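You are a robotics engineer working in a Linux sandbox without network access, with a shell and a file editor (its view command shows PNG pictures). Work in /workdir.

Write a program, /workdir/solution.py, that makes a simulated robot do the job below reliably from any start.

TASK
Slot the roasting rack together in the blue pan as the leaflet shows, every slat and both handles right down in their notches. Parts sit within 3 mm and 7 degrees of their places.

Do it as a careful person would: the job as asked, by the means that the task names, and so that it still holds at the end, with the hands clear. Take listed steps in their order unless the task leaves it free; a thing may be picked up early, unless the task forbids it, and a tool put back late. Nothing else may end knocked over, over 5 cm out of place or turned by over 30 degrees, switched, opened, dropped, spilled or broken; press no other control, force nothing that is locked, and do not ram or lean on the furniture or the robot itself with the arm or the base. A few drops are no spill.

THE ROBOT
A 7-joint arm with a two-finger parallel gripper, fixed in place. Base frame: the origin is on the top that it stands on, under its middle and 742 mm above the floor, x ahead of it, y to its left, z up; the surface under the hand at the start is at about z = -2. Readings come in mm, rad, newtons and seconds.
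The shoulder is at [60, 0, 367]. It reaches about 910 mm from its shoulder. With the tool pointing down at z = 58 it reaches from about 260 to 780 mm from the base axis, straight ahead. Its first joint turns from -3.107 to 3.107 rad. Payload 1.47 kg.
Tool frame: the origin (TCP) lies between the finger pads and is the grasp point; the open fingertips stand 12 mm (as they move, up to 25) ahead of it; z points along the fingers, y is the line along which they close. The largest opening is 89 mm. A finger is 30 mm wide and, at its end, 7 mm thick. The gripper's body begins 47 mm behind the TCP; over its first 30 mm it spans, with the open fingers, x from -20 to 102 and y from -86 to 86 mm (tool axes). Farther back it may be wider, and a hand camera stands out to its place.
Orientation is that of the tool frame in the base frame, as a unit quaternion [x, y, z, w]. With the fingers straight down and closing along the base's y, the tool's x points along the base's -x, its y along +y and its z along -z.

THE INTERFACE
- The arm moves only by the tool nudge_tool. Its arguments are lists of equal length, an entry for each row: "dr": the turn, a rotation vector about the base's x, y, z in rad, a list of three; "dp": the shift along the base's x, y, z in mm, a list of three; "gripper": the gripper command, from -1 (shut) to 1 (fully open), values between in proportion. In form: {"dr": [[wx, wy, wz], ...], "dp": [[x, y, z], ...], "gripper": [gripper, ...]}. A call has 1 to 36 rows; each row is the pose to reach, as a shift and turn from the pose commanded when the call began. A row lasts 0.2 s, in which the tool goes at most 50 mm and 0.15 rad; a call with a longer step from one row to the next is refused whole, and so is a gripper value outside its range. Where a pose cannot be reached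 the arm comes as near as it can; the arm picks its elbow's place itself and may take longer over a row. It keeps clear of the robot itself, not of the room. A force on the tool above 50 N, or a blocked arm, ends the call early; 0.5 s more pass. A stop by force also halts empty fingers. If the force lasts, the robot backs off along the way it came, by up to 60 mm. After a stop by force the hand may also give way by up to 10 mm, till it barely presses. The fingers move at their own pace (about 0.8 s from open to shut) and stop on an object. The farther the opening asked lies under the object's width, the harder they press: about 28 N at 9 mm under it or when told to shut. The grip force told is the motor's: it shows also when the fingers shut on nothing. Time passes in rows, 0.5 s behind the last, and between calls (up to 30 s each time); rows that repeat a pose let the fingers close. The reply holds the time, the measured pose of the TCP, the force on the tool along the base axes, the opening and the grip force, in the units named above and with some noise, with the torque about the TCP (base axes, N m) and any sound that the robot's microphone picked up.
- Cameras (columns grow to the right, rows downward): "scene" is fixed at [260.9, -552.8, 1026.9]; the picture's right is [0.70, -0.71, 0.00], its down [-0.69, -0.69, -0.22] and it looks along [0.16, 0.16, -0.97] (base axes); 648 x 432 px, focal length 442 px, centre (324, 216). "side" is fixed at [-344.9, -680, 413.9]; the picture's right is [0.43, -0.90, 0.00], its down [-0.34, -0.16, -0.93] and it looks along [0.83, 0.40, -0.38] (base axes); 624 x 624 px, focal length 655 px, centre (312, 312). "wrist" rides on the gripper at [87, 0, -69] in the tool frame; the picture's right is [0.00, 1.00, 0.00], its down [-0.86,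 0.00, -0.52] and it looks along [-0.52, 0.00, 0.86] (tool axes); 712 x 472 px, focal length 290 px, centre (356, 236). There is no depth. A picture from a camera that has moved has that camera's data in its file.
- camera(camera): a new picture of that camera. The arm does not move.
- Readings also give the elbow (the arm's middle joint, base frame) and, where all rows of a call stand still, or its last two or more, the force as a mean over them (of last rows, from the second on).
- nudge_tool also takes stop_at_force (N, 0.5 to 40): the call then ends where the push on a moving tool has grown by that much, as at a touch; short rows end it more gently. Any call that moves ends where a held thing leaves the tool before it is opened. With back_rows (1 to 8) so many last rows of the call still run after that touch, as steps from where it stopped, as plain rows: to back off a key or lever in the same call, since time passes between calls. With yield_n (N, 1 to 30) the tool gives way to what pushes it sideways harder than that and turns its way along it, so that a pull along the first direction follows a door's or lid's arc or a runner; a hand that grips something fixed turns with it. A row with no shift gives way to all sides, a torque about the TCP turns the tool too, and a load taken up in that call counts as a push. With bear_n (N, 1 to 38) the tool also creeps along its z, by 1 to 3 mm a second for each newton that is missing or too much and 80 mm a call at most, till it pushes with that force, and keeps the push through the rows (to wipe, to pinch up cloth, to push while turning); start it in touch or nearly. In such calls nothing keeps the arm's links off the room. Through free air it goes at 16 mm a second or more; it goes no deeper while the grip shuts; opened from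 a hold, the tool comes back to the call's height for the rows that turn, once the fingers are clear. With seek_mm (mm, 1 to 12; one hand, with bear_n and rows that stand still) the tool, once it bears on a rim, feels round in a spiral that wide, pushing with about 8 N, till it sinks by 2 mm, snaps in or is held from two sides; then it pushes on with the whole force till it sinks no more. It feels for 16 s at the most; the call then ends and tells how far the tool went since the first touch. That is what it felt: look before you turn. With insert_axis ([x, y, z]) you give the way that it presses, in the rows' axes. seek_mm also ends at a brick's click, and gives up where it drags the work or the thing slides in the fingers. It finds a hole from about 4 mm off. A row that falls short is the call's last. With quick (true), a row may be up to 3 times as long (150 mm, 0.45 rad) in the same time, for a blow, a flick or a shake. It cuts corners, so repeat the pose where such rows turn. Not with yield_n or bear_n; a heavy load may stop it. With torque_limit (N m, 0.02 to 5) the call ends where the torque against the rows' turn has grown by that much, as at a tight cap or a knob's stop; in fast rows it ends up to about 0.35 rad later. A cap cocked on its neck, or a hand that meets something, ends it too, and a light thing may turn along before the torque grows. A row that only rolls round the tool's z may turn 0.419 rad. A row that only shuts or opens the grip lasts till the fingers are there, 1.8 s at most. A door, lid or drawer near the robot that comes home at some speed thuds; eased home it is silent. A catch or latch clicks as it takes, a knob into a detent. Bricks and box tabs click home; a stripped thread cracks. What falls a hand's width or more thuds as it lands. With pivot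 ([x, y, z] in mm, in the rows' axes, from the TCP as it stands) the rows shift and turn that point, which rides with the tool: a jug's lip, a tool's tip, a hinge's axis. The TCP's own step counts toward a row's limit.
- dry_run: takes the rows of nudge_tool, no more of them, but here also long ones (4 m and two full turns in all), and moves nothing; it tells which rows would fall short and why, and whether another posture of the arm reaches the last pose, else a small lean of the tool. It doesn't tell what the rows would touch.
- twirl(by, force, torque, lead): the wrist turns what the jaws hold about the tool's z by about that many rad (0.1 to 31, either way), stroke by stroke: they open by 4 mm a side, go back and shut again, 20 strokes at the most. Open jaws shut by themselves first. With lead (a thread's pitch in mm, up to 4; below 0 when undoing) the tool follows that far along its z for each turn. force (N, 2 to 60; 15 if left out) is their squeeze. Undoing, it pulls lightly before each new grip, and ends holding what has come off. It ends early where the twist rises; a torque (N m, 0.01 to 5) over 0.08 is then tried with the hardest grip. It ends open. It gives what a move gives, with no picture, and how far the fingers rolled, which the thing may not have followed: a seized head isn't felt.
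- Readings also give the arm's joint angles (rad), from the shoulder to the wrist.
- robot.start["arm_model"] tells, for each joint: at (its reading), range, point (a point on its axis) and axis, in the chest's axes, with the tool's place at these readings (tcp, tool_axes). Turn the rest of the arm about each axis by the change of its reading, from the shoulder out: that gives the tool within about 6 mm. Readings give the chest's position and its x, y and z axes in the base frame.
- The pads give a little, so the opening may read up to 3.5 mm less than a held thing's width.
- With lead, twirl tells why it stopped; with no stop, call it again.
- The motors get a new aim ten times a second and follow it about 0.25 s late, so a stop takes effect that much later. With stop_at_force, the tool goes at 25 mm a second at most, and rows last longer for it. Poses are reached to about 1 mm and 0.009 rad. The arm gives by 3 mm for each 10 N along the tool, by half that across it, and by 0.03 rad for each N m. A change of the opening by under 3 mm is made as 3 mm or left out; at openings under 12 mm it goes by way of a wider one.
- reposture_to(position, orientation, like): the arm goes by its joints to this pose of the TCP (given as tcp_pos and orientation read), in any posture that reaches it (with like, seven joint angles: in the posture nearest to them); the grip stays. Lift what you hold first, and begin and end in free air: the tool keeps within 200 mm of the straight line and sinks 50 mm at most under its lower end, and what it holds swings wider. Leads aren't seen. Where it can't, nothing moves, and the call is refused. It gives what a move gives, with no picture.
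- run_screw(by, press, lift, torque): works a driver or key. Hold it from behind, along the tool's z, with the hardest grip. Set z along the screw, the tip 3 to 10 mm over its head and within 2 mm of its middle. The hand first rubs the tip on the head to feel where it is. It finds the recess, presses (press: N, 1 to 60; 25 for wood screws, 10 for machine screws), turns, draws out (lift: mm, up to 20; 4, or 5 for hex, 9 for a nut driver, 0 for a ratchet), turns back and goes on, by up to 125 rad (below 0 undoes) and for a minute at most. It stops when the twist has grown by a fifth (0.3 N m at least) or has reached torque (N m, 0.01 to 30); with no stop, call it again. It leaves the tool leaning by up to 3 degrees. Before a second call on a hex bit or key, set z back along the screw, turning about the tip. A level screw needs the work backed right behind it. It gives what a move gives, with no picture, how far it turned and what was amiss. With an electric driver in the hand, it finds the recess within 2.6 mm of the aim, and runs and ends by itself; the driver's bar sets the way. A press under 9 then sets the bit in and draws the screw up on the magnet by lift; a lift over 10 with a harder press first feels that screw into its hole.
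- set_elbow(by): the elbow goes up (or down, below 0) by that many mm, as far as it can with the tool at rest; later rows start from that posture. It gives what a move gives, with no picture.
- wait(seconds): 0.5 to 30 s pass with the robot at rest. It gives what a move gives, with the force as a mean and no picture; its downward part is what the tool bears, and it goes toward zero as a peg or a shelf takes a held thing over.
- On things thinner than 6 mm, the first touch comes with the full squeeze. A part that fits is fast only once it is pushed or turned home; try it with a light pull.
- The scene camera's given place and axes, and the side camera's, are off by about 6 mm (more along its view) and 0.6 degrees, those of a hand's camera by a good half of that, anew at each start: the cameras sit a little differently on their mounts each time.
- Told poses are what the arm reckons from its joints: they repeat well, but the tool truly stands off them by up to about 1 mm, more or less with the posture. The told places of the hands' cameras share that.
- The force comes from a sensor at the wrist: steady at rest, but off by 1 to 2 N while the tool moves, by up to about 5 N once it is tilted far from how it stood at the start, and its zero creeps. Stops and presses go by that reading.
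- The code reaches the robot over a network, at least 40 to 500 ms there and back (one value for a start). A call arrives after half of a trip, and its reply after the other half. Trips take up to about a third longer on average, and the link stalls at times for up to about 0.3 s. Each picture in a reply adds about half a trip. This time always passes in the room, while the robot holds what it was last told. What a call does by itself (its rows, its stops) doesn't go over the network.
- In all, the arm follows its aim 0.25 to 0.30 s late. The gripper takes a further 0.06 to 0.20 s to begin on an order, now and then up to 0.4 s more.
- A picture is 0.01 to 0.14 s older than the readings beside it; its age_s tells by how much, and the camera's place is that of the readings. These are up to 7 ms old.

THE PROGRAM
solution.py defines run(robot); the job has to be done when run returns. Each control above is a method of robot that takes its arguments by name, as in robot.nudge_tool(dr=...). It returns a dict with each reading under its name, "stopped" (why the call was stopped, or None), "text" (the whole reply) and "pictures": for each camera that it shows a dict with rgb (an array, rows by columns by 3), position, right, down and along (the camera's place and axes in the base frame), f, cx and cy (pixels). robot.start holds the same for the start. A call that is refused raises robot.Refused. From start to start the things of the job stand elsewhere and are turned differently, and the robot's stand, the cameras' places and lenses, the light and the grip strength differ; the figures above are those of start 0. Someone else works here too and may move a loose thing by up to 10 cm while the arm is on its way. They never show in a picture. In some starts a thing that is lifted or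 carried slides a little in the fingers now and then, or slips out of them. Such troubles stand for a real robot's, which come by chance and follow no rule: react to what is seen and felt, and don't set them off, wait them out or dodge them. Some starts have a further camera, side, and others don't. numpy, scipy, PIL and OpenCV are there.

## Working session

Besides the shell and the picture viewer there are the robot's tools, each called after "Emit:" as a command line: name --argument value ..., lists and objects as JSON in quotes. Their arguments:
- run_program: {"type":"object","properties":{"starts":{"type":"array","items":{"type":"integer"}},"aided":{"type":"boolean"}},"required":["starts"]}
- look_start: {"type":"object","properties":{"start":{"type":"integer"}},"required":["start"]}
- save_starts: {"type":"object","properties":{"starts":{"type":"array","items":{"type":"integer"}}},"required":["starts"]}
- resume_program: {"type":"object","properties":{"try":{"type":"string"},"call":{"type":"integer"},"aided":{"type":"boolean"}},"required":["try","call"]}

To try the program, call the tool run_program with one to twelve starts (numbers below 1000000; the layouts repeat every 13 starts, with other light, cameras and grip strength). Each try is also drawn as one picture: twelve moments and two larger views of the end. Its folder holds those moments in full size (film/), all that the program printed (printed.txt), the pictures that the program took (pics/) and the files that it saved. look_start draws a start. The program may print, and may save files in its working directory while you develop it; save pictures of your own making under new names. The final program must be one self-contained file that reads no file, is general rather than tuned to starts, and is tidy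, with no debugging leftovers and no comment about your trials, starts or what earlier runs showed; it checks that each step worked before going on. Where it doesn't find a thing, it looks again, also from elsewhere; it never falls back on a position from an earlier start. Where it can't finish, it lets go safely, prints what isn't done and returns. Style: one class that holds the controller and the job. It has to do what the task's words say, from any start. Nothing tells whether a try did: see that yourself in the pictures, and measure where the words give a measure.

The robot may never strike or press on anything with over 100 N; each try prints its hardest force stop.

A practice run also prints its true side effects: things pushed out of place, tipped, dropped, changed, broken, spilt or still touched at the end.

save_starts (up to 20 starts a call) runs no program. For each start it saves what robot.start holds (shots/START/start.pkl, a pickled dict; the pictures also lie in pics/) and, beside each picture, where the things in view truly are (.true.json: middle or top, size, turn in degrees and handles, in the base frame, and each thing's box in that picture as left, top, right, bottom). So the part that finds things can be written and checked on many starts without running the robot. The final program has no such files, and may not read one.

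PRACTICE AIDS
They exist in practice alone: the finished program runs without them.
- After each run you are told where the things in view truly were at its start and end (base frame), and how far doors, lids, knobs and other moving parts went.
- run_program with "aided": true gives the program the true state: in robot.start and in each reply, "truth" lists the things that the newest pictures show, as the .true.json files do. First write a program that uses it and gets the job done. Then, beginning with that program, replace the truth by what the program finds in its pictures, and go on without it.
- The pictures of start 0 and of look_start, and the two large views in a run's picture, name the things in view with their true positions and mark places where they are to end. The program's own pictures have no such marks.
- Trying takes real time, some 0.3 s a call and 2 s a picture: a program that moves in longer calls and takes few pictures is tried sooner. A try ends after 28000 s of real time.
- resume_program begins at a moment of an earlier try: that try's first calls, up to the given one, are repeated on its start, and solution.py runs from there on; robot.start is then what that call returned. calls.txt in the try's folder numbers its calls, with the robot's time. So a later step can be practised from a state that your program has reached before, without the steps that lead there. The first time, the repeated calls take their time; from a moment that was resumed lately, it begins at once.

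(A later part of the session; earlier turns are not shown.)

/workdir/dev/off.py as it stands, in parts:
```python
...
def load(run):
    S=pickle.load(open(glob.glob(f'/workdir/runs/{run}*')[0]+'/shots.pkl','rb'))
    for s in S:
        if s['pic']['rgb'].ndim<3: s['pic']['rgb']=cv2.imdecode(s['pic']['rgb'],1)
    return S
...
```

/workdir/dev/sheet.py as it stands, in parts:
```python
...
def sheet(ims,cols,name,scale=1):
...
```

```bash
cd /workdir && sed -n 520,900p sol.py
```

```text
        found = []
        for point, normal, profile, rise in zip(local, normals, warmth, rises):
            if (eye - point) @ normal > -2 or np.isfinite(rise).mean() < 0.8:
                continue
            at = peak(np.nan_to_num(rise))
            if not 8 < at < len(offsets) - 9 or not profile[int(at) + 8] - profile[int(at) - 8] > 15:
                continue
            edge = point + normal * (offsets[0] + 0.25 * at)
            ends = self.project(view, self.world(self.pan.pose, [edge, edge + np.cross(UP, normal)]))
            run = (ends[1] - ends[0]) / np.linalg.norm(ends[1] - ends[0])
            found.append([*point, *ends[0], run[1], -run[0]])
        return np.reshape(found, (-1, 7))

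    def fit_rim(self, views, reaches=(14, 5, 2), calibrate=False, touched=None):
        """Fits the pan's pose to its rim. With calibrate, the hand camera's mount and the
        table's height are fitted too; touched is that height as the fingers felt it."""
        before = self.pan.pose, self.table, self.mount
        state = np.array([*self.pan.pose, self.table, *self.mount])
        prior = np.array([*self.pan.pose, self.table if touched is None else touched, *[0] * 6])
        spread = np.array([30, 30, 0.3, 1.0, 20, 20, 20, 0.04, 0.04, 0.04])
        if calibrate:
            spread[3] = 40 if touched is None else 0.05
        free = 10 if calibrate else 4

        def misses(values):
            full = np.concatenate([values, state[free:]])
            rows = [((self.project(view, placed(full, e[:, :3]) + UP * full[3], full[4:])
                      - e[:, 3:5]) * e[:, 5:]).sum(1) for view, e in zip(views, edges)]
            return np.concatenate(rows + [((full - prior) / spread)[:free]])

        for reach in reaches:
            edges = [self.rim_edges(view, reach) for view in views]
            fit = least_squares(misses, state[:free], loss="cauchy", f_scale=0.15 * reach,
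                                x_scale=spread[:free])
            state[:free] = fit.x
            self.pan.pose = state[:3].copy()
            if calibrate:
                self.table, self.mount = state[3], state[4:].copy()
        agreeing = np.vstack(edges)[np.abs(fit.fun[:-free]) < 0.7]
        counts = [np.isclose(np.abs(agreeing[:, axis]), RIM_HALF[axis]).sum() for axis in (0, 1)]
        self.note('rim', state[:free], counts, len(fit.fun) - free, np.median(np.abs(fit.fun)))  # DEV
        if min(counts) < 4 + 4 * len(views) or len(agreeing) < 0.6 * (len(fit.fun) - free):
            self.pan.pose, self.table, self.mount = before
            return False
        return True

    def trace(self, view, kind, pose, foot):
        """Finds an upright part near that pose by its steel edge against the wood. Tells how
        much farther its end is, how far it is to the left and how much it is turned."""
        xs = np.arange(-kind.half + 8, kind.half + 40, 0.5)
        xs = xs[np.abs(xs) > (72 if kind is HANDLE else 0)]
        ys = np.arange(-13, 13.1, 0.25)
        tops = foot + np.interp(np.abs(xs), (0, kind.half), kind.top)
        warmth = self.sample(view, "warm", self.world(pose, grid(xs, ys, tops)))
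        wood = np.nanpercentile(warmth, 70)
        steel = np.clip(1.6 * (wood - warmth) / max(wood, 0.15) - 0.3, 0, 1)
        band = ndimage.uniform_filter1d(np.nan_to_num(steel), 13, axis=1)
        shifts, slopes = np.arange(-6, 6.01, 0.1), np.arange(-25, 26) * 0.001
        across = (shifts[:, None, None] + slopes[:, None] * xs - ys[0]) * 4
        along = np.broadcast_to(np.arange(len(xs)), across.shape)
        votes = ndimage.map_coordinates(ndimage.gaussian_filter1d(band, 2, axis=1),
                                        [along, across], order=1)
        i, j = np.unravel_index(np.argmax(votes.mean(2) - 20 * slopes ** 2), votes.shape[:2])
        line, left, right = (ndimage.map_coordinates(band, [along[i, j], across[i, j] + aside], order=1)
                             for aside in (0, 20, -20))
        near = (xs > 72) & (xs < kind.half - 20)
        level = np.median(line[near])
        end = xs[np.argmax(np.cumsum((line - 0.45 * level) * (xs > 72)))] + 0.25
        self.note('trace', end - kind.half, shifts[i], np.degrees(slopes[j]), level, np.median(left[near]), np.median(right[near]))  # DEV
        if level < 0.3 + np.median(np.maximum(left, right)[near]):
            return None
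        return np.array([end - kind.half, shifts[i], slopes[j]])

    def handle_lean(self, view, pose, foot):
        """How far a handle leans to the left of its bar at that pose. None if no red shows."""
        ys = np.arange(-20, 20.1, 0.25)
        points = self.world(pose, grid(np.arange(-10.0, 32.0, 2.0), ys, foot + RED_HEIGHT))
        colours = self.sample(view, "rgb", points)
        red = colours[..., 0] + 0.6 * colours[..., 2] - 2.15 * colours[..., 1] > 0
        rows = red[np.abs(red.sum(1) * 0.25 - HANDLE.thick) < 3]
        if len(rows) < 5:
            return None
        return np.median(rows @ ys / rows.sum(1)) / (RED_HEIGHT - BAR_HEIGHT)

    def free_table(self):
        """A function that tells how far points are from whatever isn't open table."""
        cell = 4.0
        axis = np.arange(-1150, 1151, cell)
        points = grid(axis, axis, self.table)
        free = np.zeros(points.shape[:2], bool)
        for view in self.surveys:
            warmth = np.nan_to_num(self.sample(view, "warm", points))
            free |= warmth > max(0.12, 0.6 * np.nanpercentile(view.warm, 90))
        for thing in self.things:
            free |= (np.abs(relative(thing.pose, points)[..., :2]) < np.add(thing.half, 14)).all(2)
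        free = ndimage.binary_closing(ndimage.binary_opening(free), iterations=5)
        x, y = points[..., 0], points[..., 1]
        free &= ~((x > STAND[0]) & (x < STAND[1]) & (y > STAND[2]) & (y < STAND[3]))
        room = (ndimage.distance_transform_edt(free) - ndimage.distance_transform_edt(~free)) * cell
        room = ndimage.gaussian_filter(room, 1.0)
        return lambda spots: ndimage.map_coordinates(
            room, (np.moveaxis(spots[..., :2], -1, 0) - axis[0]) / cell, order=1, mode="nearest")

    # ---------------------------------------------------------------- getting to know the table

    def survey(self):
        """Finds the pan and the boards, the table's height and the hand camera's mount."""
        self.jaws = 0.0
        self.move(np.array([*self.aim[:2], max(self.aim[2], SURVEY_HEIGHT)]), dwell=4)
        self.discover([self.pan], SHOULDER, 850, [self.look("scene"), self.look()])
        for _ in range(3):
            if self.calibrate():
                break
        else:
            raise Unfinished("the pan's rim cannot be made out")
        self.surveys.append(self.look("scene"))
        self.discover(self.things[1:], self.pan.pose, 480, self.surveys[1:3], self.surveys[-1:])
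        self.surveys += [self.inspect(board, 280.0) for board in self.things[1:]]
        self.room = self.free_table()

    def discover(self, things, centre, span, *view_sets):
        """Searches the given views, and then new ones from all round, for unlocated things."""
        def more_views():
            yield from view_sets
            for angle in sorted((-1.5, -0.9, -0.3, 0.3, 0.9, 1.5),
                                key=lambda a: abs(a - bearing(self.aim) + 0.4)):
                point = SHOULDER * [1, 1, 0] + heading(angle) * 520 + UP * (SURVEY_HEIGHT + 30)
                self.travel(point, upright(angle))
                yield [self.look("scene")]
                yield [self.look()]

        for views in more_views():
            for thing in things:
                if thing.pose is None:
                    full_turn = 2 * np.pi if thing is self.plate_board else np.pi
                    self.find(thing, views, centre, span, np.arange(0, full_turn, 0.06))
            missing = [thing.name for thing in things if thing.pose is None]
            if not missing:
                return
        raise Unfinished("not found: " + ", ".join(missing))

    def calibrate(self):
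        """Sees the pan from three sides and touches its floor. False if that doesn't agree."""
        yaw = bearing(self.pan.pose)
        point = within([*self.pan.pose[:2], SURVEY_HEIGHT], 300.0, 660.0)
        twist = lean_and_twist(self.aim, self.aim_rot)[1]
        self.travel(point, upright(yaw - 0.7 * twist))
        self.unwind(point, upright(yaw))
        views = [self.look()]
        if not self.find_again(self.pan, views[0]):
            self.pan.pose = None
            self.discover([self.pan], SHOULDER, 850, views)
            return False
        for side in (yaw + np.pi / 2, yaw - np.pi / 2):
            point = self.world([*self.pan.pose[:2], side], [70, 0, CARRY_HEIGHT])
            self.travel(within(point, *EASY_REACH), upright(side))
            views.append(self.look())
        self.surveys = views
        if not self.fit_rim(views, (22, 12, 5, 2), calibrate=True):
            return False
        floor = within(self.world(self.pan.pose, [0, 0, PAN_FLOOR + FINGERTIP]), *EASY_REACH)
        self.travel(floor + UP * 75, self.aim_rot)
        self.move(floor + UP * 16, step=5, stop_at_force=8)
        touched = self.table + self.lower_to(floor[2] - 20, 4) - 20
        self.move(floor + UP * 100)
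        self.note('touched', touched, self.table)  # DEV
        return (abs(touched - self.table) < 18
                and self.fit_rim(views, (4, 2), calibrate=True, touched=touched))

    # ---------------------------------------------------------------- sliding things into reach

    def work_points(self, thing):
        """Where the hand still has to go on a thing, in the thing's frame."""
        if thing is self.pan:
            points = [seat.at for seat in self.seats if not seat.done]
        else:
            points = [(0, slot.y, 0) for slot in thing.slots if slot.kind]
        return np.reshape(points, (-1, 3))

    def out_of_reach(self, thing, shifts=(0.0, 0.0)):
        """By how much the work on a thing lies outside easy reach after each of the shifts."""
        points = placed(thing.pose, self.work_points(thing))[:, :2]
        spread = radius(np.asarray(shifts)[..., None, :] + points)
        return np.maximum(EASY_REACH[0] - spread, spread - EASY_REACH[1]).max(-1, initial=0)

    def shift_costs(self, thing, shifts):
        """How bad each shift is: long, not into reach, or close to something on its way."""
        rim = placed(thing.pose, outline(thing.half, 21)[0])[:, :2]
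        wanted = np.minimum(self.room(rim), 20)
        crowding = np.max([(wanted - self.room(rim + share * shifts[:, None])).max(1)
                           for share in np.linspace(0, 1, 7)], axis=0)
        return (0.1 * np.linalg.norm(shifts, axis=1) + 0.1 * crowding ** 2
                + 0.1 * self.out_of_reach(thing, shifts) ** 2)

    def plan_shifts(self):
        """Short shifts over open table that bring all work into easy reach, one for each thing."""
        steps = np.arange(-270, 271, 5.0)
        pan_shifts = grid(steps[::2], steps[::2], 0.0)[..., :2].reshape(-1, 1, 2)
        total, choices = self.shift_costs(self.pan, pan_shifts[:, 0]), [pan_shifts[:, 0]]
        for board in self.things[1:]:
            local = np.vstack([np.outer(steps, [slant, 1, 0])
                               for slant in np.linspace(-MAX_SLANT, MAX_SLANT, 7)])
            shifts = placed((0, 0, board.pose[2]), local)[:, :2]
            ends = shifts - pan_shifts
            gaps = [np.minimum.reduce([gap_between(board, self.pan, first + share * (ends - first))
                                       for share in (0, 0.5, 1)])
                    for first in (shifts, -pan_shifts)]
            crowding = np.maximum(0, min(16, gap_between(board, self.pan, 0)) - np.maximum(*gaps))
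            costs = self.shift_costs(board, shifts) + 0.2 * crowding ** 2 + 0.4 * abs(local[:, 0])
            total += costs.min(1)
            choices.append(shifts[costs.argmin(1)])
        self.note('plan cost', total.min())  # DEV
        return [choice[total.argmin()] for choice in choices]

    def bring_into_reach(self):
        for _ in range(3):
            if max(self.out_of_reach(thing) for thing in self.things) < 12:
                return
            shifts = self.plan_shifts()
            self.note('plan', shifts)  # DEV
            self.rearrange([(thing, thing.pose + [*shift, 0])
                            for thing, shift in zip(self.things, shifts)], 7.0)

    def rearrange(self, goals, tolerance):
        """Slides things to their goals, always that one first which has the most room."""
        def room_at_goal(entry):
            thing, goal = entry
            return min(gap_between(thing, other, (goal - thing.pose)[:2])
                       for other in self.things if other is not thing)

        while goals:
            goals = sorted(goals, key=room_at_goal)
            thing, goal = goals.pop()
            if np.linalg.norm(self.way_to(thing, goal)[:2]) > tolerance:
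                self.inspect(thing)
            for _ in range(4):
                before, change = thing.pose, self.way_to(thing, goal)
                if np.linalg.norm(change[:2]) <= tolerance or not self.slide(thing, change):
                    break
                self.inspect(thing)
                thing.slid = thing.slid + thing.pose - before

    @staticmethod
    def way_to(thing, goal):
        """The change of pose toward a goal. A board that is held by one of its parts only goes
        across its slots, for the part would slide along them."""
        along, across, _ = relative(thing.pose, goal)
        if any(slot.kind for slot in thing.slots):
            along = np.clip(along, -MAX_SLANT * abs(across), MAX_SLANT * abs(across))
        return placed((0, 0, thing.pose[2]), [along, across, wrap(goal[2] - thing.pose[2])])

    def holds_on(self, thing):
        """Places to take a thing by: (point between the pads, its depth along the tool, the
        tool's yaw, thickness, opening, the tool's axis to lean about, reluctance)."""
        holds = []
        if thing is self.pan:
            slats_in = self.seats[2].done
            for side in (-1, 1):
                holds.append(([side * 143.5, 0, 20], FINGERTIP, np.pi / 2, 4.0, 22.0, None, 0))
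                if not slats_in:
                    holds.append(([0, side * 121.0, 20], FINGERTIP, 0.0, 4.0, 22.0, None, 0))
            if slats_in:
                holds.append(([0, 0, LOWEST_SEAT + 10], FINGERTIP, 0.0, 3.0, 14.0, None, 45))
            return holds
        for slot in thing.slots:
            if slot.kind is HANDLE:
                holds.append(([0, slot.y, BOARD_TOP + RED_HEIGHT], 10.0, 0.0, 14.0, 36.0, 0, 40))
            elif slot.kind:
                holds.append(([0, slot.y, BOARD_TOP + slot.kind.grip], 0.0, 0.0, 3.0,
                              slot.kind.jaws, None, 0))
        if not holds:
            holds = [([side * BLOCK_AT, slot.y, BOARD_TOP + 2], FINGERTIP, np.pi / 2, 14.0, 34.0,
                      1, 0) for slot in thing.slots for side in (-1, 1)]
        return holds

    def clear_of_rack(self, point, rot):
        """Whether the camera and the back of the hand keep off the rack in the pan."""
        bulges = np.array([(x, y, z) for x, z in ((102, -47), (60, -47), (-40, -77), (-75, -77))
                           for y in (-20, 20)])
        spots = relative(self.pan.pose, point + bulges @ rot.T - UP * self.table)
        return not (np.abs(spots) < [125, 115, 125]).all(1).any()

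    def plan_slide(self, thing, change):
        """The hold that gets most of a change of pose done, with the least leverage."""
        length = np.linalg.norm(change[:2])
        way = change * [1, 1, 0] / length
        poses = []
        for share in np.linspace(0, 1, int(length / 4) + 2):
            if any(gap_between(thing, other, share * change[:2])
                   < min(2, gap_between(thing, other, 0)) - 4
                   for other in self.things if other is not thing):
                break
            poses.append(thing.pose + share * change)
        plans = []
        for spot, depth, yaw, thick, jaws, hinge, reluctance in self.holds_on(thing):
            lever = placed((0, 0, thing.pose[2]), spot)
            effort = reluctance + abs(np.cross(way, lever)[2]) - 0.1 * way @ lever
            leans = [0.0] if hinge is None else np.arange(-7, 8) * 0.075
            for flip, lean in ((flip, lean) for flip in (0, np.pi) for lean in leans):
                tilt = turn(np.eye(3)[hinge or 0] * lean)
                raised = np.add(spot, UP * 15 * abs(np.sin(lean)) * (hinge == 1))
                path = []
                for pose in poses:
                    rot = upright(pose[2] + yaw + flip) @ tilt
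                    point = self.world(pose, raised) - depth * rot[:, 2]
                    if not (reachable(point, rot) and (hinge != 1 or self.clear_of_rack(point, rot))):
                        break
                    path.append((point, rot))
                if len(path) > 1:
                    cost = (20 * (len(poses) - len(path)) + effort + 250 * abs(lean)
                            + 8 * abs(lean_and_twist(*path[0])[1]))
                    plans.append(SimpleNamespace(cost=cost, start=path[0], end=path[-1], jaws=jaws,
                                                 thick=thick, pose=poses[len(path) - 1]))
        return min(plans, key=lambda plan: plan.cost, default=None)

    def slide(self, thing, change):
        """Takes hold of a thing and slides it over the table. False if there is no way to."""
        plan = self.plan_slide(thing, change)
        if plan is None:
            return False
        point, rot = plan.start
        self.note('slide', thing.name, point, plan.end[0], lean_and_twist(point, rot), plan.thick)  # DEV
        self.jaws = plan.jaws
        self.travel(point - 55 * rot[:, 2], rot)
        self.move(point - 30 * rot[:, 2], rot)
        if not self.move(point, step=5, stop_at_force=8):
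            self.set_jaws(0.0)
            self.note('hold', self.reading['opening'], self.reading['ft_force'])  # DEV
            if self.grips(plan.thick):
                end, end_rot = plan.end
                beyond = 4 * (end - point) / np.linalg.norm(end - point)
                press = -3.0 * UP * any(slot.kind for slot in thing.slots)
                self.move(point + press)
                if not self.move(end + beyond + press, end_rot, step=5, stop_at_force=35):
                    thing.pose = plan.pose
                self.note('slid', self.reading['opening'], self.reading['ft_force'], self.reading['torque'], self.tool()[0] - end)  # DEV
                self.move(np.array([*self.tool()[0][:2], point[2]]) - beyond / 4)
                self.note('relaxed', self.reading['ft_force'], self.tool()[0] - end)  # DEV
            self.set_jaws(plan.jaws)
        self.move(self.aim - 55 * self.aim_rot[:, 2], step=20)
        return True

    # ---------------------------------------------------------------- handling the parts

    def grip_pose(self, kind, pose, foot):
        """The tool's pose on the middle of an upright part whose lower edge is at that height."""
        return self.world(pose, [0, 0, foot + kind.grip]), upright(pose[2])

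    def facing(self, kind, pose, foot):
        """The part's pose, turned end for end if the arm can take it better that way."""
        def effort(choice):
            point, rot = self.grip_pose(kind, choice, foot)
            strain = max(0, radius(point) - EASY_REACH[1] - 15) / 5
            return 10 * (not reachable(point, rot)) + strain + abs(lean_and_twist(point, rot)[1])

        return min((pose, pose + [0, 0, np.pi]), key=effort)

    def slot_pose(self, board, slot, kind):
        middle = placed(board.pose, [0, slot.y, 0])
        return self.facing(kind, np.array([*middle[:2], board.pose[2]]), BOARD_TOP)

    def seat_pose(self, seat):
        middle = placed(self.pan.pose, seat.at)
        return self.facing(seat.kind, np.array([*middle[:2], self.pan.pose[2] + seat.yaw]),
                           seat.at[2])

    def sight_part(self, board, slot):
        """Hovers over a part on its board till the picture shows it right under the hand."""
        kind = slot.kind
        for _ in range(5):
            self.bring_into_reach()
            expected = self.slot_pose(board, slot, kind)
            point, rot = self.grip_pose(kind, expected, BOARD_TOP)
            if not reachable(point, rot):
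                raise Unfinished("a %s is out of reach" % kind.name)
            self.jaws = kind.jaws
            self.travel(point + UP * 65 + (kind.half + 5 - self.camera_ahead()) * rot[:, 0], rot)
            view = self.look()
            if not self.find_again(board, view):
                self.inspect(board)
                continue
```

```bash
cd /workdir && sed -n 900,1226p sol.py; cat dev/wrap.py dev/mk.py dev/off.py dev/ed.py
```

```text
                continue
            pose = self.slot_pose(board, slot, kind)
            if np.linalg.norm((pose - expected)[:2]) > 5 or abs(wrap(pose[2] - expected[2])) > 0.05:
                continue
            change = self.trace(view, kind, pose, BOARD_TOP)
            if change is None:
                self.inspect(board)
                continue
            pose = shifted(pose, change)
            if kind is HANDLE:
                lean = self.handle_lean(view, pose, BOARD_TOP) or 0.0
                self.note('lean', np.degrees(lean))  # DEV
                pose = shifted(pose, [0, -16 * lean, 0])
            return pose
        raise Unfinished("a %s cannot be made out on its board" % kind.name)

    def take(self, kind, pose, foot):
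        """Grips an upright part from just above it and lifts it. False if that misses."""
        point, rot = self.grip_pose(kind, pose, foot)
        self.jaws = kind.jaws
        self.move(point + UP * (kind.crown + FINGERTIP - kind.grip + 12), rot, step=20, dwell=1)
        if not self.move(point, step=5, stop_at_force=8):
            self.set_jaws(0.0)
            self.note('grip', self.reading['opening'], self.reading['ft_force'], self.tool()[0] - point)  # DEV
            if self.grips(kind.thick):
                self.held = kind
                self.move(point + UP * 25, step=6)
                return True
            self.set_jaws(kind.jaws)
        self.move(point + UP * 65, step=20)
        return False

    def pick(self, kind):
        """Lifts that part of a kind out of its board which stands nearest to the pan."""
        board = self.slat_board if kind is SLAT else self.plate_board
        toward = np.sign(relative(board.pose, self.pan.pose)[1])
        slot = max((slot for slot in board.slots if slot.kind is kind),
                   key=lambda slot: toward * slot.y)
        for _ in range(4):
            pose = self.sight_part(board, slot)
            slot.kind = None
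            if self.take(kind, pose, BOARD_TOP):
                return
            slot.kind = kind
        raise Unfinished("a %s could not be picked up" % kind.name)

    def line_up(self, seat):
        """Carries the part over its seat, with a close look at the pan's rim on the way."""
        kind = seat.kind
        ahead = RIM_HALF[kind is PLATE] - 8 - self.camera_ahead()
        for _ in range(4):
            point, rot = self.grip_pose(kind, self.seat_pose(seat), seat.at[2] + 50)
            self.travel(point + ahead * rot[:, 0], rot, self.headroom() + kind.grip)
            if self.fit_rim([self.look()], (8, 4, 2)):
                self.move(*self.grip_pose(kind, self.seat_pose(seat), seat.at[2] + 45), step=25)
                return
            self.inspect(self.pan)
        raise Unfinished("a %s cannot be lined up with the pan" % kind.name)

    def headroom(self):
        """The height at which a carried part's lower edge clears everything."""
        handle_in = any(seat.done and seat.kind is HANDLE for seat in self.seats)
        return HEADROOM + 38 * handle_in

    def wiggle(self, reach):
        """Rubs the held part to and fro under a light push, so that it drops into its joints."""
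        middle, rot = np.array([*self.aim[:2], self.tool()[0][2] - 2.0]), self.aim_rot
        strokes = np.sin(np.arange(1, 9) * np.pi / 4)
        shifts = [np.zeros(3)] + [reach * stroke * rot @ heading(angle)
                                  for angle in np.radians([0, 90, 45, 135]) for stroke in strokes]
        self.follow([(middle + shift, rot) for shift in shifts])

    def work_in(self, seat):
        """Lowers the held part into its joints till it sinks no more. Tells how far the hand
        stays above its goal, which it also does when the part has sagged in the fingers."""
        height = self.table + seat.at[2] + seat.kind.grip
        tare = self.load()
        self.move(np.array([*self.aim[:2], height + seat.kind.entry + 4]), step=4, stop_at_force=4)
        gap = self.lower_to(height - 3, 6) - 3
        self.note('first gap', gap)  # DEV
        reaches = [3.0, 5.0]
        while gap > 2.0 and reaches:
            self.wiggle(reaches[0])
            before, gap = gap, self.lower_to(height - 3, 6) - 3
            self.note('!! wiggle', reaches[0], before, gap)  # DEV
            if before - gap < 1.5:
                reaches = reaches[1:] if gap > 6 else []
        self.move(np.array([*self.aim[:2], self.tool()[0][2] - 1.0]))
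        for _ in range(3):
            strain = self.load() - tare
            give = np.clip(0.3 * strain[:3] * [1, 1, 0], -1.0, 1.0)
            twist = np.clip(GIVE_TURN * strain[5], -0.008, 0.008)
            self.note('strain', strain[:3] @ self.aim_rot, strain[3:] @ self.aim_rot)  # DEV
            if np.linalg.norm(give) < 0.4 and abs(twist) < 0.003:
                break
            self.move(self.aim + give, turn(UP * twist) @ self.aim_rot)
        return gap

    def insert(self, seat):
        """Sets the held part into its seat, and takes it out again while it isn't right down."""
        kind = seat.kind
        for _ in range(4):
            self.line_up(seat)
            self.work_in(seat)
            self.note('bias', relative(self.seat_pose(seat), self.tool()[0])[:2], np.degrees(turn_between(upright(self.seat_pose(seat)[2]), self.tool()[1])))  # DEV
            self.fit_rim([self.look()], (6, 2))
            self.note('bias', relative(self.seat_pose(seat), self.tool()[0])[:2], np.degrees(turn_between(upright(self.seat_pose(seat)[2]), self.tool()[1])))  # DEV
            self.let_go(kind)
            gap = self.press_home(seat)
            if abs(gap) < 2.0:
                return
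            self.note('!! high', gap)  # DEV
            if not self.take(kind, self.seat_pose(seat), seat.at[2] + gap):
                break
        raise Unfinished("a %s does not go into its place" % kind.name)

    def let_go(self, kind):
        self.held = None
        self.set_jaws(kind.thick + 11)
        self.move(self.aim + UP * (kind.crown + FINGERTIP - kind.grip + 12), step=12)

    def press_home(self, seat):
        """Presses on the part's middle with shut fingers, and tells how high it stands."""
        pose = self.seat_pose(seat)
        crown = self.world(pose, [0, 3.5, seat.at[2] + seat.kind.crown + FINGERTIP])
        self.jaws = 0.0
        self.move(np.array([*crown[:2], self.aim[2]]), upright(pose[2]), dwell=2)
        gap = self.lower_to(crown[2] - 4, 4 if seat.kind is HANDLE else 10) - 4
        self.note('pressed', gap)  # DEV
        self.move(crown + UP * (gap + 12), step=10)
        return gap

    def stands_upright(self, seat):
        """Whether a seated handle stands straight, as seen from above."""
        pose = self.seat_pose(seat)
        spot = self.world(pose, [RIM_HALF[0] - 10 - self.camera_ahead(), 0, 160])
        self.jaws = HANDLE.jaws
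        self.travel(spot, upright(pose[2]), height=0.0)
        view = self.look()
        self.fit_rim([view], (6, 2))
        lean = self.handle_lean(view, self.seat_pose(seat), seat.at[2])
        self.note('upright', lean if lean is None else np.degrees(lean))  # DEV
        return lean is not None and abs(lean) < 0.05

    def fit_part(self, seat):
        self.pick(seat.kind)
        self.insert(seat)
        if seat.kind is HANDLE:
            self.stands_upright(seat)
        seat.done = True

    # ---------------------------------------------------------------- finding a fallen part

    def standing_parts(self):
        """The kind, pose and foot height of each part that stands on a board or in the pan."""
        parts = [(slot.kind, shifted(thing.pose, [0, slot.y, 0]), BOARD_TOP)
                 for thing in self.things for slot in thing.slots if slot.kind]
        return parts + [(seat.kind, shifted(self.pan.pose, [*seat.at[:2], seat.yaw]), seat.at[2])
                        for seat in self.seats if seat.done]

    def cover(self, view, solids, grow=0):
        """The pixels that convex solids cover in a view."""
        mask = np.zeros(view.warm.shape, np.uint8)
        for solid in solids:
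            pixels = np.clip(self.project(view, solid), -9999, 9999)
            cv2.fillConvexPoly(mask, cv2.convexHull(np.round(pixels).astype(np.int32)), 1)
        kernel = np.ones((2 * abs(grow) + 1,) * 2, np.uint8)
        return (cv2.dilate if grow > 0 else cv2.erode)(mask, kernel) > 0

    def mark_strange(self, view, kind):
        """Adds the cue "strange": 1 on steel or red that no standing part explains, -1 on bare
        wood and bare pan, and 0 where there is no telling."""
        corners = outline(RIM_HALF, 2, corner=12)[0]
        pan = [self.world(self.pan.pose, np.vstack([corners, corners + UP * RIM_HEIGHT]))]
        inside, outside = self.cover(view, pan, -4), ~self.cover(view, pan, 3)
        solids = []
        for other, pose, foot in self.standing_parts():
            depth = other.top[1] if other is PLATE else 2
            for side in (-1, 1):
                spots = [(0, other.top[0]), (side * (other.half + 12), other.top[1])]
                solids.append(self.world(pose, [(x, y, foot + max(0, z - drop)) for x, z in spots
                                                for y in (-3, 3) for drop in (0, depth)]))
            if other is HANDLE:
                solids.append(self.world(pose, [(x, y * width, foot + z) for x in (-54, 54)
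                                                for width, z in ((3, 22), (11, 52), (11, 66))
                                                for y in (-1, 1)]))
        known = self.cover(view, solids, 1)
        size = int(1.5 * view.focal * kind.top[1] / (view.place[2] - self.table - 40))
        disc = cv2.getStructuringElement(cv2.MORPH_ELLIPSE, (size, size))
        strange = np.zeros_like(view.warm)
        for region, tint in ((outside, view.warm), (inside, -view.warm)):
            ground = np.where(region & ~known, cv2.blur(np.nan_to_num(tint), (7, 7)), 0.3)
            ground = cv2.morphologyEx(ground.astype(np.float32), cv2.MORPH_CLOSE, disc)
            contrast = np.clip((0.45 * ground - tint) / 0.14, -1, 1)
            strange += region * np.nan_to_num(contrast) * np.clip((ground - 0.14) / 0.08, 0, 1)
        strange = np.fmax(strange, np.clip(-3 - view.yellow / 0.15, -1, 1))
        strange[known & (strange > 0)] = 0
        view.strange = strange

    @staticmethod
    def mark_edges(view):
        """Adds the cue "edges": strength times cosine and sine of twice the gradient's angle."""
        shades = cv2.GaussianBlur(np.log(view.rgb + 20), (0, 0), 0.9)
        down, right = np.nan_to_num(np.gradient(shades, axis=(0, 1)))
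        doubled = ((right + 1j * down) ** 2).sum(2)
        strength = np.sqrt(np.abs(doubled)) + 1e-6
        doubled /= strength * (cv2.GaussianBlur(strength, (0, 0), 2.5) + 0.04)
        view.edges = np.dstack([doubled.real, doubled.imag])

    def area_shown(self, view, patches, origins, rots):
        """For each of many poses, the area of a part that the view shows where it should be.
        Steel that mirrors the table looks like wood, and counts neither way."""
        points, normals, dull = patches
        rays = self.camera_pose(view)[0] - origins
        shown = np.maximum(0, np.einsum("ni,nij->nj", rays / rays[:, 2:], rots) @ normals.T)
        skyward = 2 * shown * (rots[:, 2] @ normals.T) / (normals ** 2).sum(1)
        cue = self.sample(view, "soft_strange", origins[:, None] + points @ rots.swapaxes(1, 2))
        return (shown * np.clip((skyward - 0.7) / 0.6, dull, 1) * np.nan_to_num(cue)).sum(1)

    def edges_shown(self, view, rim, origins, rots):
        """For each of many poses, how much of a part's outline the view shows as edges."""
        points, normals = rim
        rays = np.einsum("ni,nij->nj", self.camera_pose(view)[0] - origins, rots)[:, None] - points
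        rays /= np.linalg.norm(rays, axis=2, keepdims=True)
        facing = (rays * normals).sum(2)
        crease = np.clip(np.minimum(1.2 * facing, 8 * np.abs(rays[..., 1])), 0, 1) ** 2
        total = 0
        for side, weight in ((1.5, np.where(facing > 0, crease, 1)), (-1.5, facing > 0)):
            faces = origins + side * np.sign(rays[:, :1, 1]) * rots[:, :, 1]
            spots = faces[:, None] + points @ rots.swapaxes(1, 2)
            run = np.gradient(self.project(view, spots) @ [1, 1j], axis=1)
            cue = np.nan_to_num(self.sample(view, "soft_edges", spots)) @ [1, -1j]
            total -= (weight * (cue * (run / (np.abs(run) + 0.1)) ** 2).real).mean(1)
        return total

    def evidence(self, views, kind, origins, rots, scale):
        """How well all views agree with a part at each of many poses, judged at that scale."""
        step = 2.0 if scale < 0.5 else 4.0 if scale < 2.0 else 12.0
        patches, rim = skin(kind, max(step, 4.0)), contour(kind, step)
        totals = np.array([self.area_shown(view, patches, origins, rots) for view in views])
        if scale < 3.0:
            totals += [100 * kind.top[0] * self.edges_shown(view, rim, origins, rots)
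                       for view in views]
        lowest = origins[:, 2] + (rots[:, 2] @ rim[0].T).min(1) - self.table
        agreed = 300 * np.sinh(np.arcsinh(totals / 300).mean(0))
        return agreed - 50 * np.abs(lowest - np.clip(lowest, 0, 70))

    @staticmethod
    def soften(views, scale):
        for view in views:
            lenient = np.maximum(view.strange, -np.clip(1 - 0.25 * scale ** 2, 0.15, 1))
            view.soft_strange = cv2.GaussianBlur(lenient, (0, 0), 0.6 * scale)
            view.soft_edges = cv2.GaussianBlur(view.edges, (0, 0), 0.6 * scale)

    def improve(self, views, kind, origins, rots, scales, dice):
        """Lets each pose climb toward more evidence, by random steps of falling size."""
        count, tries = len(origins), 24
        for scale in scales:
            self.soften(views, scale)
            for _ in range(4):
                steps = dice.normal(size=(tries, count, 6)) * (dice.random((tries, count, 6)) < 0.5)
                steps[0] = 0
                steps = steps.reshape(-1, 6) * scale * [2.5, 1, 1, 2 / kind.top[1], 0.012, 0.012]
                old = np.tile(rots, (tries, 1, 1))
                new = old @ turn(steps[:, 3:])
                pivots = np.outer(dice.choice([0, 0.5, 1], len(old)), UP * kind.crown)
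                moved = (np.tile(origins, (tries, 1)) + np.einsum("nij,nj->ni", old - new, pivots)
                         + np.einsum("nij,nj->ni", old, steps[:, :3]))
                scores = self.evidence(views, kind, moved, new, scale)
                best = scores.reshape(tries, count).argmax(0) * count + np.arange(count)
                origins, rots, scores = moved[best], new[best], scores[best]
        order = np.argsort(-scores)
        return origins[order], rots[order], scores[order]

    def locate(self, kind, views, spot, yaw):
        """The pose in space of a part that lies about near that spot, or None."""
        dice = np.random.default_rng(0)
        for view in views:
            self.mark_strange(view, kind)
            self.mark_edges(view)
        self.soften(views, 8.0)
        origins, rots = [], []
        for roll in np.arange(12) * np.pi / 6:
            wide = dice.choice([0.4, 1.0, 2.0], (4000, 1))
            places = [*spot[:2], self.table + 28] + dice.normal(size=(4000, 3)) * wide * [45, 45, 14]
            angles = [yaw, 0, roll] + dice.normal(size=(4000, 3)) * wide ** [2, 1, 0] * [0.2, 0.06, 0]
            turns = Rotation.from_euler("ZYX", angles).as_matrix()
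            places -= turns[:, :, 2] * kind.crown / 2
            best = np.argsort(-self.evidence(views, kind, places, turns, 8.0))[:3]
            origins.append(places[best])
            rots.append(turns[best])
        origins, rots, _ = self.improve(views, kind, np.vstack(origins), np.vstack(rots),
                                        (7, 5.5, 4, 3, 2.5), dice)
        origins, rots, _ = self.improve(views, kind, origins[:14], rots[:14], (2.5, 2, 1.5), dice)
        origins = np.vstack([origins[:3], origins[:3] + rots[:3, :, 2] * kind.top[0]])
        rots = np.vstack([rots[:3], rots[:3] * [1, -1, -1]])
        origins, rots, scores = self.improve(views, kind, origins, rots,
                                             np.geomspace(1.4, 0.15, 7), dice)
        self.note("located", scores[:6].round(), np.degrees(np.arccos(rots[:6, 2, 2])).round())  # DEV
        if scores[0] < 150:
            return None
        return SimpleNamespace(kind=kind, origin=origins[0], rot=rots[0])

    # ---------------------------------------------------------------- the job

    def build(self):
        self.survey()
        self.bring_into_reach()
        for seat in self.seats:
            self.fit_part(seat)
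        self.rearrange([(thing, thing.pose - thing.slid) for thing in self.things], 12.0)

    def withdraw(self):
        self.move(np.array([*self.aim[:2], max(self.aim[2], self.table + CARRY_HEIGHT)]))

    def run(self):
        try:
            self.build()
            print("The rack is slotted together.")
        except (Unfinished, self.robot.Refused) as trouble:
            missing = [seat.kind.name for seat in self.seats if not seat.done]
            print("Not done: %s. Still to go in: %s." % (trouble, ", ".join(missing) or "nothing"))
        self.withdraw()


def run(robot):
    RackBuilder(robot).run()


# ======================= development wrapper =======================
import pickle, sys, time, traceback, base64, zlib, copy
np.set_printoptions(suppress=True, precision=2, linewidth=200)
RESUME = None
ENTRY = None


class Dev(RackBuilder):
    def __init__(self, robot):
        self.log, self.shots, self.states, self.calls = [], [], [], 0
        outer = self
        self.truths = []

        class Spy:
            start, Refused = robot.start, robot.Refused

            def __getattr__(self, name):
                def call(**k):
                    outer.calls += 1
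                    r = getattr(robot, name)(**k)
                    outer.last_reply = r
                    outer.watch(r)
                    return r
                return call
        super().__init__(Spy())
        self.t0 = time.process_time()

    def note(self, *words):
        def f(w):
            if isinstance(w, (float, np.floating)):
                return '%.2f' % w
            if isinstance(w, (list, tuple)):
                return '[' + ' '.join(f(x) for x in w) + ']'
            if isinstance(w, np.ndarray):
                return f(w.tolist())
            return str(w)
        self.log.append('%4d %6.1f ' % (self.calls, self.reading.get('clock', 0)) + ' '.join(f(w) for w in words))
        with open('log.txt', 'a') as o:
            o.write(self.log[-1] + '\n')

    def watch(self, r):
        T = r.get('truth')
        if not T or 'tcp_pos' not in r:
            return
        self.truths.append((self.calls, r['tcp_pos'], r['orientation'], r['opening'], r['ft_force'], r['torque'], T))
        if not getattr(self, 'held', None):
            self.rel = None
        else:
            tcp = np.array(r['tcp_pos']); rot = Rotation.from_quat(r['orientation']).as_matrix()
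            c = [t for t in T if t['name'].endswith(self.held.name)]
            if c:
                t = min(c, key=lambda t: np.linalg.norm((np.array(t['centre']) - tcp) @ rot * [.3, 1, 1]))
                rel = np.array([*((np.array(t['centre']) - tcp) @ rot), t['tilt']])
                old = self.__dict__.get("rel")
                if old is None or np.abs(rel - old).max() > 1.6:
                    self.rel = rel
                    self.note('TRUE in hand' if old is None else 'TRUE SHIFT', rel, r['opening'])

    def truly(self, seat):
        T = self.truths[-1][-1] if self.truths else None
        pans = [t for t in T or [] if 'pan' in t['name']]
        if pans:
            want = self.world(self.pan.pose, seat.at + UP * {'plate': 33, 'slat': 11, 'handle': 32.5}[seat.kind.name])
            t = min(T, key=lambda t: np.linalg.norm(t['centre'] - want))
            self.note('TRUE seat', (t['centre'] - want) @ turn(UP * (self.pan.pose[2] + seat.yaw)), t['tilt'], 'pan', pans[0]['centre'][:2] - self.pan.pose[:2])

    def state(self):
        skip = ('robot', 'log', 'shots', 'states', 'calls', 'last_reply', 'reading', 'surveys', 't0', 'room', 'truths')
        return pickle.dumps({k: v for k, v in self.__dict__.items() if k not in skip})

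    def look(self, camera='wrist'):
        view = super().look(camera)
        r = self.last_reply
        pic = dict(r['pictures'][camera])
        pic['rgb'] = cv2.imencode('.png', np.asarray(pic['rgb']))[1]
        tag = sys._getframe(1).f_code.co_name
        self.note('LOOK', len(self.shots), tag, camera)
        self.shots.append(dict(tag=tag, cam=camera, pic=pic, last={k: v for k, v in self.reading.items() if k != 'pictures'},
                               truth=r.get('truth'), state=self.state(), call=self.calls))
        return view

    def fit_part(self, seat):
        self.note('=== PART', self.seats.index(seat) if False else [s is seat for s in self.seats].index(True), seat.kind.name)
        self.states.append((self.calls, self.state()))
        try:
            return super().fit_part(seat)
        except Slipped:
            self.note('!! SLIP', seat.kind.name, self.calls, self.reading['stopped'], self.aim)
            self.states.append((self.calls, self.state()))
            spot, rot = self.aim, self.aim_rot
            self.look()
            self.jaws = MAX_OPENING
            for h, d in ((150, 0), (260, 0), (200, 1.2), (200, -1.2)):
                self.travel(within([*spot[:2], h], *EASY_REACH), rot if d == 0 else upright(bearing(spot) + d), 0)
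                self.look()
            if seat.kind is PLATE:
                raise
            seat.done = True
        finally:
            self.truly(seat)

    def rearrange(self, *a, **k):
        self.note('=== REARRANGE')
        self.states.append((self.calls, self.state()))
        return super().rearrange(*a, **k)

    def restore(self, blob):
        self.__dict__.update(pickle.loads(blob))
        kinds = {k.name: k for k in (PLATE, SLAT, HANDLE)}
        for o in self.seats + self.slat_board.slots + self.plate_board.slots + [self]:
            for key, val in (vars(o).items() if o else ()):
                if getattr(val, 'name', None) in kinds:
                    setattr(o, key, kinds[val.name])

    def survey(self):
        if RESUME is None:
            return super().survey()
        self.restore(zlib.decompress(base64.b64decode(RESUME)))
        self.room = lambda p: np.full(p.shape[:-1], 50.0)


def run(robot):
    d = Dev(robot)
    try:
        if ENTRY:
            ENTRY(d)
        else:
            d.run()
    except Exception:
        d.note(traceback.format_exc())
        print(traceback.format_exc()[-900:])
    print('calls', d.calls, 'clock', d.reading.get('clock'), 'cpu %.0f' % (time.process_time() - d.t0),
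          '|', '; '.join(l[12:] for l in d.log if '!!' in l)[:700])
    pickle.dump(d.shots, open('shots.pkl', 'wb'))
    pickle.dump(d.states, open('states.pkl', 'wb'))
    pickle.dump(d.truths, open('truths.pkl', 'wb'))
"""python3 dev/mk.py [run_dir call] [extra.py]: builds solution.py = sol.py + wrapper"""
import sys,pickle,base64,zlib
s=open('/workdir/sol.py').read()+open('/workdir/dev/wrap.py').read()
a=sys.argv[1:]
extra=[x for x in a if x.endswith('.py')]; a=[x for x in a if not x.endswith('.py')]
if a:
    st=dict(pickle.load(open(a[0]+'/states.pkl','rb')))
    st.update({x['call']:x['state'] for x in pickle.load(open(a[0]+'/shots.pkl','rb')) if x['call'] not in st})
    s=s.replace('RESUME = None','RESUME = %r'%base64.b64encode(zlib.compress(st[int(a[1])])))
for x in extra: s+='\n'+open(x).read()
open('/workdir/solution.py','w').write(s)
compile(s,'solution.py','exec')
import sys,time,glob,json; sys.path.insert(0,'/workdir')
from geo import pickle,np,cv2,sheet
import sol
from sol import *
np.set_printoptions(suppress=True,precision=3,linewidth=170)
START0=pickle.load(open('/workdir/shots/0/start.pkl','rb'))
class Fake:
    def __init__(s,start): s.start=start
def builder(reading,loud=True):
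    b=RackBuilder(Fake(reading if 'pictures' in reading else START0)); b.reading=reading
    if loud: b.note=lambda *a:print('   ',*[round(float(x),2) if isinstance(x,(float,np.floating)) else x for x in a])
    return b
def vw(b,s):
    b.reading=s['last']; return b.view_of(s['pic'],s['cam'])
def load(run):
    S=pickle.load(open(glob.glob(f'/workdir/runs/{run}*')[0]+'/shots.pkl','rb'))
    for s in S:
        if s['pic']['rgb'].ndim<3: s['pic']['rgb']=cv2.imdecode(s['pic']['rgb'],1)
    return S
def at(s,loud=True):
    """builder in the state in which the shot was taken, and the view"""
    b=builder(s['last'],loud); b.__dict__.update(pickle.loads(s['state']))
    kinds={k.name:k for k in (PLATE,SLAT,HANDLE)}
    for o in b.seats+b.slat_board.slots+b.plate_board.slots+[b]:
        for key,val in (vars(o).items() if o else ()):
            if getattr(val,'name',None) in kinds: setattr(o,key,kinds[val.name])
    b.pan.slots=[]
    return b,vw(b,s)
import re
P='/workdir/sol.py'
def src(): return open(P).read()
def rep(a,b,n=1):
    s=src(); assert s.count(a)>=1,a; assert n==0 or s.count(a)==n,(s.count(a),a); open(P,'w').write(s.replace(a,b))
def meth(name,new):
    """replace method `name` with the text new ('' deletes)"""
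    s=src(); m=re.search(r'^    def %s\(.*?(?=^    def |^    @|^    # ---|^\S|\Z)'%name,s,re.S|re.M); assert m,name
    tail='\n\n' if s[m.end():].startswith('    ') else '\n\n\n'
    open(P,'w').write(s[:m.start()]+(new.strip('\n')+tail if new else '')+s[m.end():])
```

```bash
cd /workdir && cat dev/show.py dev/loc.py dev/t.py dev/t2.py dev/tr.py dev/fin.py; grep -n "SLIP" -A6 runs/010_start{9,10,13,14,18}/log.txt | cut -c1-220
```

```text
"""python3 dev/show.py run cols scale idx..."""
from off import *
S=load(sys.argv[1]); ims=[]
for i in sys.argv[4:]:
    s=S[int(i)]; b,v=at(s,False); im=s['pic']['rgb'].copy()
    im=(255*(im/255.)**0.8).astype(np.uint8)
    m=np.isnan(v.warm).astype(np.uint8); cs,_=cv2.findContours(m,cv2.RETR_LIST,cv2.CHAIN_APPROX_NONE); cv2.drawContours(im,cs,-1,(0,255,0),1)
    cv2.putText(im,'%s %s'%(i,s['tag']),(5,20),0,0.6,(255,255,0),2); ims.append(im)
sheet(ims,int(sys.argv[2]),'v/a.png',float(sys.argv[3]))
"""helpers to draw a located part"""
from off import *
def draw(b,v,s,part,crop=True):
    im=(255*(s['pic']['rgb']/255.)**0.8).astype(np.uint8)
    im=cv2.resize(im,None,fx=2,fy=2,interpolation=cv2.INTER_CUBIC)
    if part:
        xs=np.arange(-part.kind.half,part.kind.half+.1,0.5); lo,up=profile(part.kind,xs)
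        for y in (-1.5,1.5):
            P=np.vstack([np.c_[xs,0*xs+y,lo],np.c_[xs,0*xs+y,up][::-1]])@part.rot.T+part.origin
            px=(b.project(v,P)+.5)*2-.5
            cv2.polylines(im,[(px*16).astype(np.int32)],True,(0,255,0),1,cv2.LINE_AA,4)
    return im
def compare(part,truth):
    if part is None: return 'NONE'
    c=part.origin+part.rot[:,2]*{'plate':33,'slat':11,'handle':32.5}[part.kind.name]
    t=min([t for t in truth if t['name'].endswith(part.kind.name)],key=lambda t:np.linalg.norm(t['centre']-c))
    yaw=np.arctan2(part.rot[1,0],part.rot[0,0])
    return 'err %s yaw %.1f tilt %.0f true %d'%(((c-t['centre'])@turn(UP*yaw)).round(1),(np.degrees(yaw)-t['yaw']+90)%180-90,np.degrees(np.arccos(part.rot[2,2])),t['tilt'])
from loc import *
ims=[]
for run,k in [('010_start9',PLATE),('010_start10',SLAT),('010_start13',SLAT),('010_start18',HANDLE),('010_start14',SLAT),('010_start15',SLAT),('010_start17',SLAT)]:
    S=load(run)
    S=[s for i,s in enumerate(S) if s['tag']=='fit_part'][1:]
    b,_=at(S[0]); V=[vw(b,s) for s in S]
    t=time.time(); p,r=V[0].tool
    part=b.locate(k,V,p,np.arctan2(r[1,0],r[0,0]))
    print(run,compare(part,S[1]['truth']),round(time.time()-t,1))
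    if len(ims)<8:
        ims.append(draw(b,V[0],S[0],part)); ims.append(cv2.resize((V[0].strange*120+128).astype(np.uint8),None,fx=2,fy=2)[...,None].repeat(3,2))
sheet(ims,2,'v/a.png',0.5)
from loc import *
ims=[]
for run,k in [('010_start9',PLATE),('010_start14',SLAT)]:
    S=load(run)
    S=[s for i,s in enumerate(S) if s['tag']=='fit_part'][1:]
    b,_=at(S[0]); V=[vw(b,s) for s in S]
    t=time.time(); p,r=V[0].tool
    part=b.locate(k,V,p,np.arctan2(r[1,0],r[0,0]))
    print(run,compare(part,S[1]['truth']),round(time.time()-t,1))
    for v,s in zip(V,S): ims.append(draw(b,v,s,part)[:760,200:1200])
    for v,s in zip(V,S): ims.append(cv2.resize(np.dstack([v.strange*120+128,v.strange*120+128,np.clip(np.linalg.norm(v.edges,axis=2)*150,0,255)]).astype(np.uint8),None,fx=2,fy=2)[:760,200:1200])
sheet(ims,4,'v/a.png',0.42)
"""python3 dev/tr.py run from to kind: true pose of nearest part in tool frame per call"""
from off import *
T=pickle.load(open(glob.glob(f'runs/{sys.argv[1]}*')[0]+'/truths.pkl','rb'))
for c,tcp,q,op,f,tq,tr in T:
    if not int(sys.argv[2])<=c<=int(sys.argv[3]): continue
    rot=Rotation.from_quat(q).as_matrix(); tcp=np.array(tcp)
    ps=[t for t in tr if t['name'].endswith(sys.argv[4])]
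    if not ps: continue
    t=min(ps,key=lambda t:np.linalg.norm((t['centre']-tcp)@rot*[.3,1,1]))
    pan=[p for p in tr if 'pan' in p['name']]
    rp=((np.array(t['centre'])-pan[0]['centre'])@rot).round(1)[:2] if pan else ''
    print(c,tcp.round(1),op,((t['centre']-tcp)@rot).round(1),t['tilt'],t['foot_top_z'],rp,(f@rot).round(1),(tq@rot).round(3))
"""python3 dev/fin.py run-prefix: tilts at the end from aided truths"""
from off import *
for d in sorted(glob.glob('runs/%s*'%sys.argv[1])):
    T=pickle.load(open(d+'/truths.pkl','rb'))
    if T: print(d,[(t['name'].split()[-1][0],t['tilt']) for t in T[-1][-1] if t['name'].split()[-1] in('slat','plate','handle')],[l.split()[3] for l in open(d+'/log.txt') if ' upright' in l])
runs/010_start9/log.txt:76:  95  160.7 !! SLIP plate 95 stopped in row 4: the held thing left the tool; the commanded pose is now the measured one [237.60 540.20 144.10]
runs/010_start9/log.txt-77-  96  160.7 LOOK 19 fit_part wrist
runs/010_start9/log.txt-78-  98  161.8 LOOK 20 fit_part wrist
runs/010_start9/log.txt-79- 100  163.2 LOOK 21 fit_part wrist
runs/010_start9/log.txt-80- 102  167.9 LOOK 22 fit_part wrist
runs/010_start9/log.txt-81- 104  172.6 LOOK 23 fit_part wrist
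runs/010_start9/log.txt-82- 104  172.6 TRUE seat [-0.67 94.19 -19.50] 0 pan [0.63 0.84]
--
runs/010_start10/log.txt:91: 114  196.0 !! SLIP slat 114 stopped in row 4: the held thing left the tool; the commanded pose is now the measured one [457.60 -108.50 128.40]
runs/010_start10/log.txt-92- 115  196.0 LOOK 21 fit_part wrist
runs/010_start10/log.txt-93- 117  197.2 LOOK 22 fit_part wrist
runs/010_start10/log.txt-94- 119  198.8 LOOK 23 fit_part wrist
runs/010_start10/log.txt-95- 121  202.4 LOOK 24 fit_part wrist
runs/010_start10/log.txt-96- 123  207.3 LOOK 25 fit_part wrist
runs/010_start10/log.txt-97- 123  207.3 TRUE seat [0.88 -1.13 -20.90] 0 pan [0.15 1.42]
--
runs/010_start13/log.txt:112: 139  257.5 !! SLIP slat 139 stopped in row 4: the held thing left the tool; the commanded pose is now the measured one [195.90 -304.40 122.20]
runs/010_start13/log.txt-113- 140  257.5 LOOK 25 fit_part wrist
runs/010_start13/log.txt-114- 142  259.3 LOOK 26 fit_part wrist
runs/010_start13/log.txt-115- 144  261.3 LOOK 27 fit_part wrist
runs/010_start13/log.txt-116- 146  264.6 LOOK 28 fit_part wrist
runs/010_start13/log.txt-117- 148  269.8 LOOK 29 fit_part wrist
runs/010_start13/log.txt-118- 148  269.8 TRUE seat [-0.62 0.20 -21.50] 0 pan [0.58 -0.29]
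--
runs/010_start14/log.txt:140: 180  301.1 !! SLIP slat 180 stopped in row 3: the held thing left the tool; the commanded pose is now the measured one [249.80 -542.30 123.40]
runs/010_start14/log.txt-141- 181  301.1 LOOK 30 fit_part wrist
runs/010_start14/log.txt-142- 183  302.3 LOOK 31 fit_part wrist
runs/010_start14/log.txt-143- 185  303.8 LOOK 32 fit_part wrist
runs/010_start14/log.txt-144- 187  305.2 LOOK 33 fit_part wrist
runs/010_start14/log.txt-145- 189  310.0 LOOK 34 fit_part wrist
runs/010_start14/log.txt-146- 189  310.0 TRUE seat [0.24 -23.08 -6.46] 0 pan [0.12 -0.55]
--
runs/010_start18/log.txt:230: 292  477.9 !! SLIP handle 292 stopped in row 4: the held thing left the tool; the commanded pose is now the measured one [550.50 -295.50 187.40]
runs/010_start18/log.txt-231- 293  477.9 LOOK 46 fit_part wrist
runs/010_start18/log.txt-232- 295  479.4 LOOK 47 fit_part wrist
runs/010_start18/log.txt-233- 297  481.1 LOOK 48 fit_part wrist
runs/010_start18/log.txt-234- 299  485.4 LOOK 49 fit_part wrist
runs/010_start18/log.txt-235- 301  490.3 LOOK 50 fit_part wrist
runs/010_start18/log.txt-236- 301  490.3 TRUE seat [-3.48 24.48 -27.62] 0 pan [0.47 -1.65]
```

View /workdir/start0/pics/000_side.png

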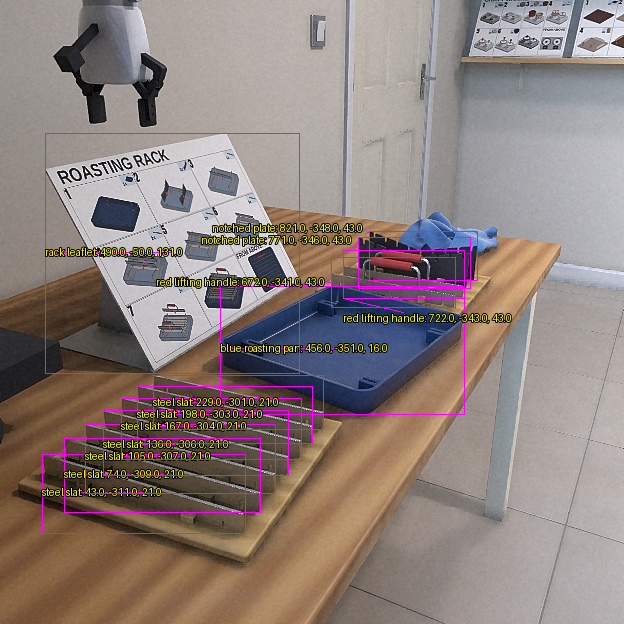

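```bash
cd /workdir && rm -f v/* && cat > dev/t3.py <<'E'
from off import *
ims=[]
for run,idx in [('010_start9',(20,22)),('010_start10',(22,24)),('010_start13',(26,28)),('010_start18',(47,49))]:
    S=load(run)
    for i in idx:
        im=(255*(S[i]['pic']['rgb']/255.)**0.8).astype(np.uint8)
        cv2.putText(im,run+' %d'%i,(5,20),0,0.6,(255,255,0),2); ims.append(im)
sheet(ims,2,'v/a.png',0.9)
E
python3 dev/t3.py
```

```text
(no output)
```

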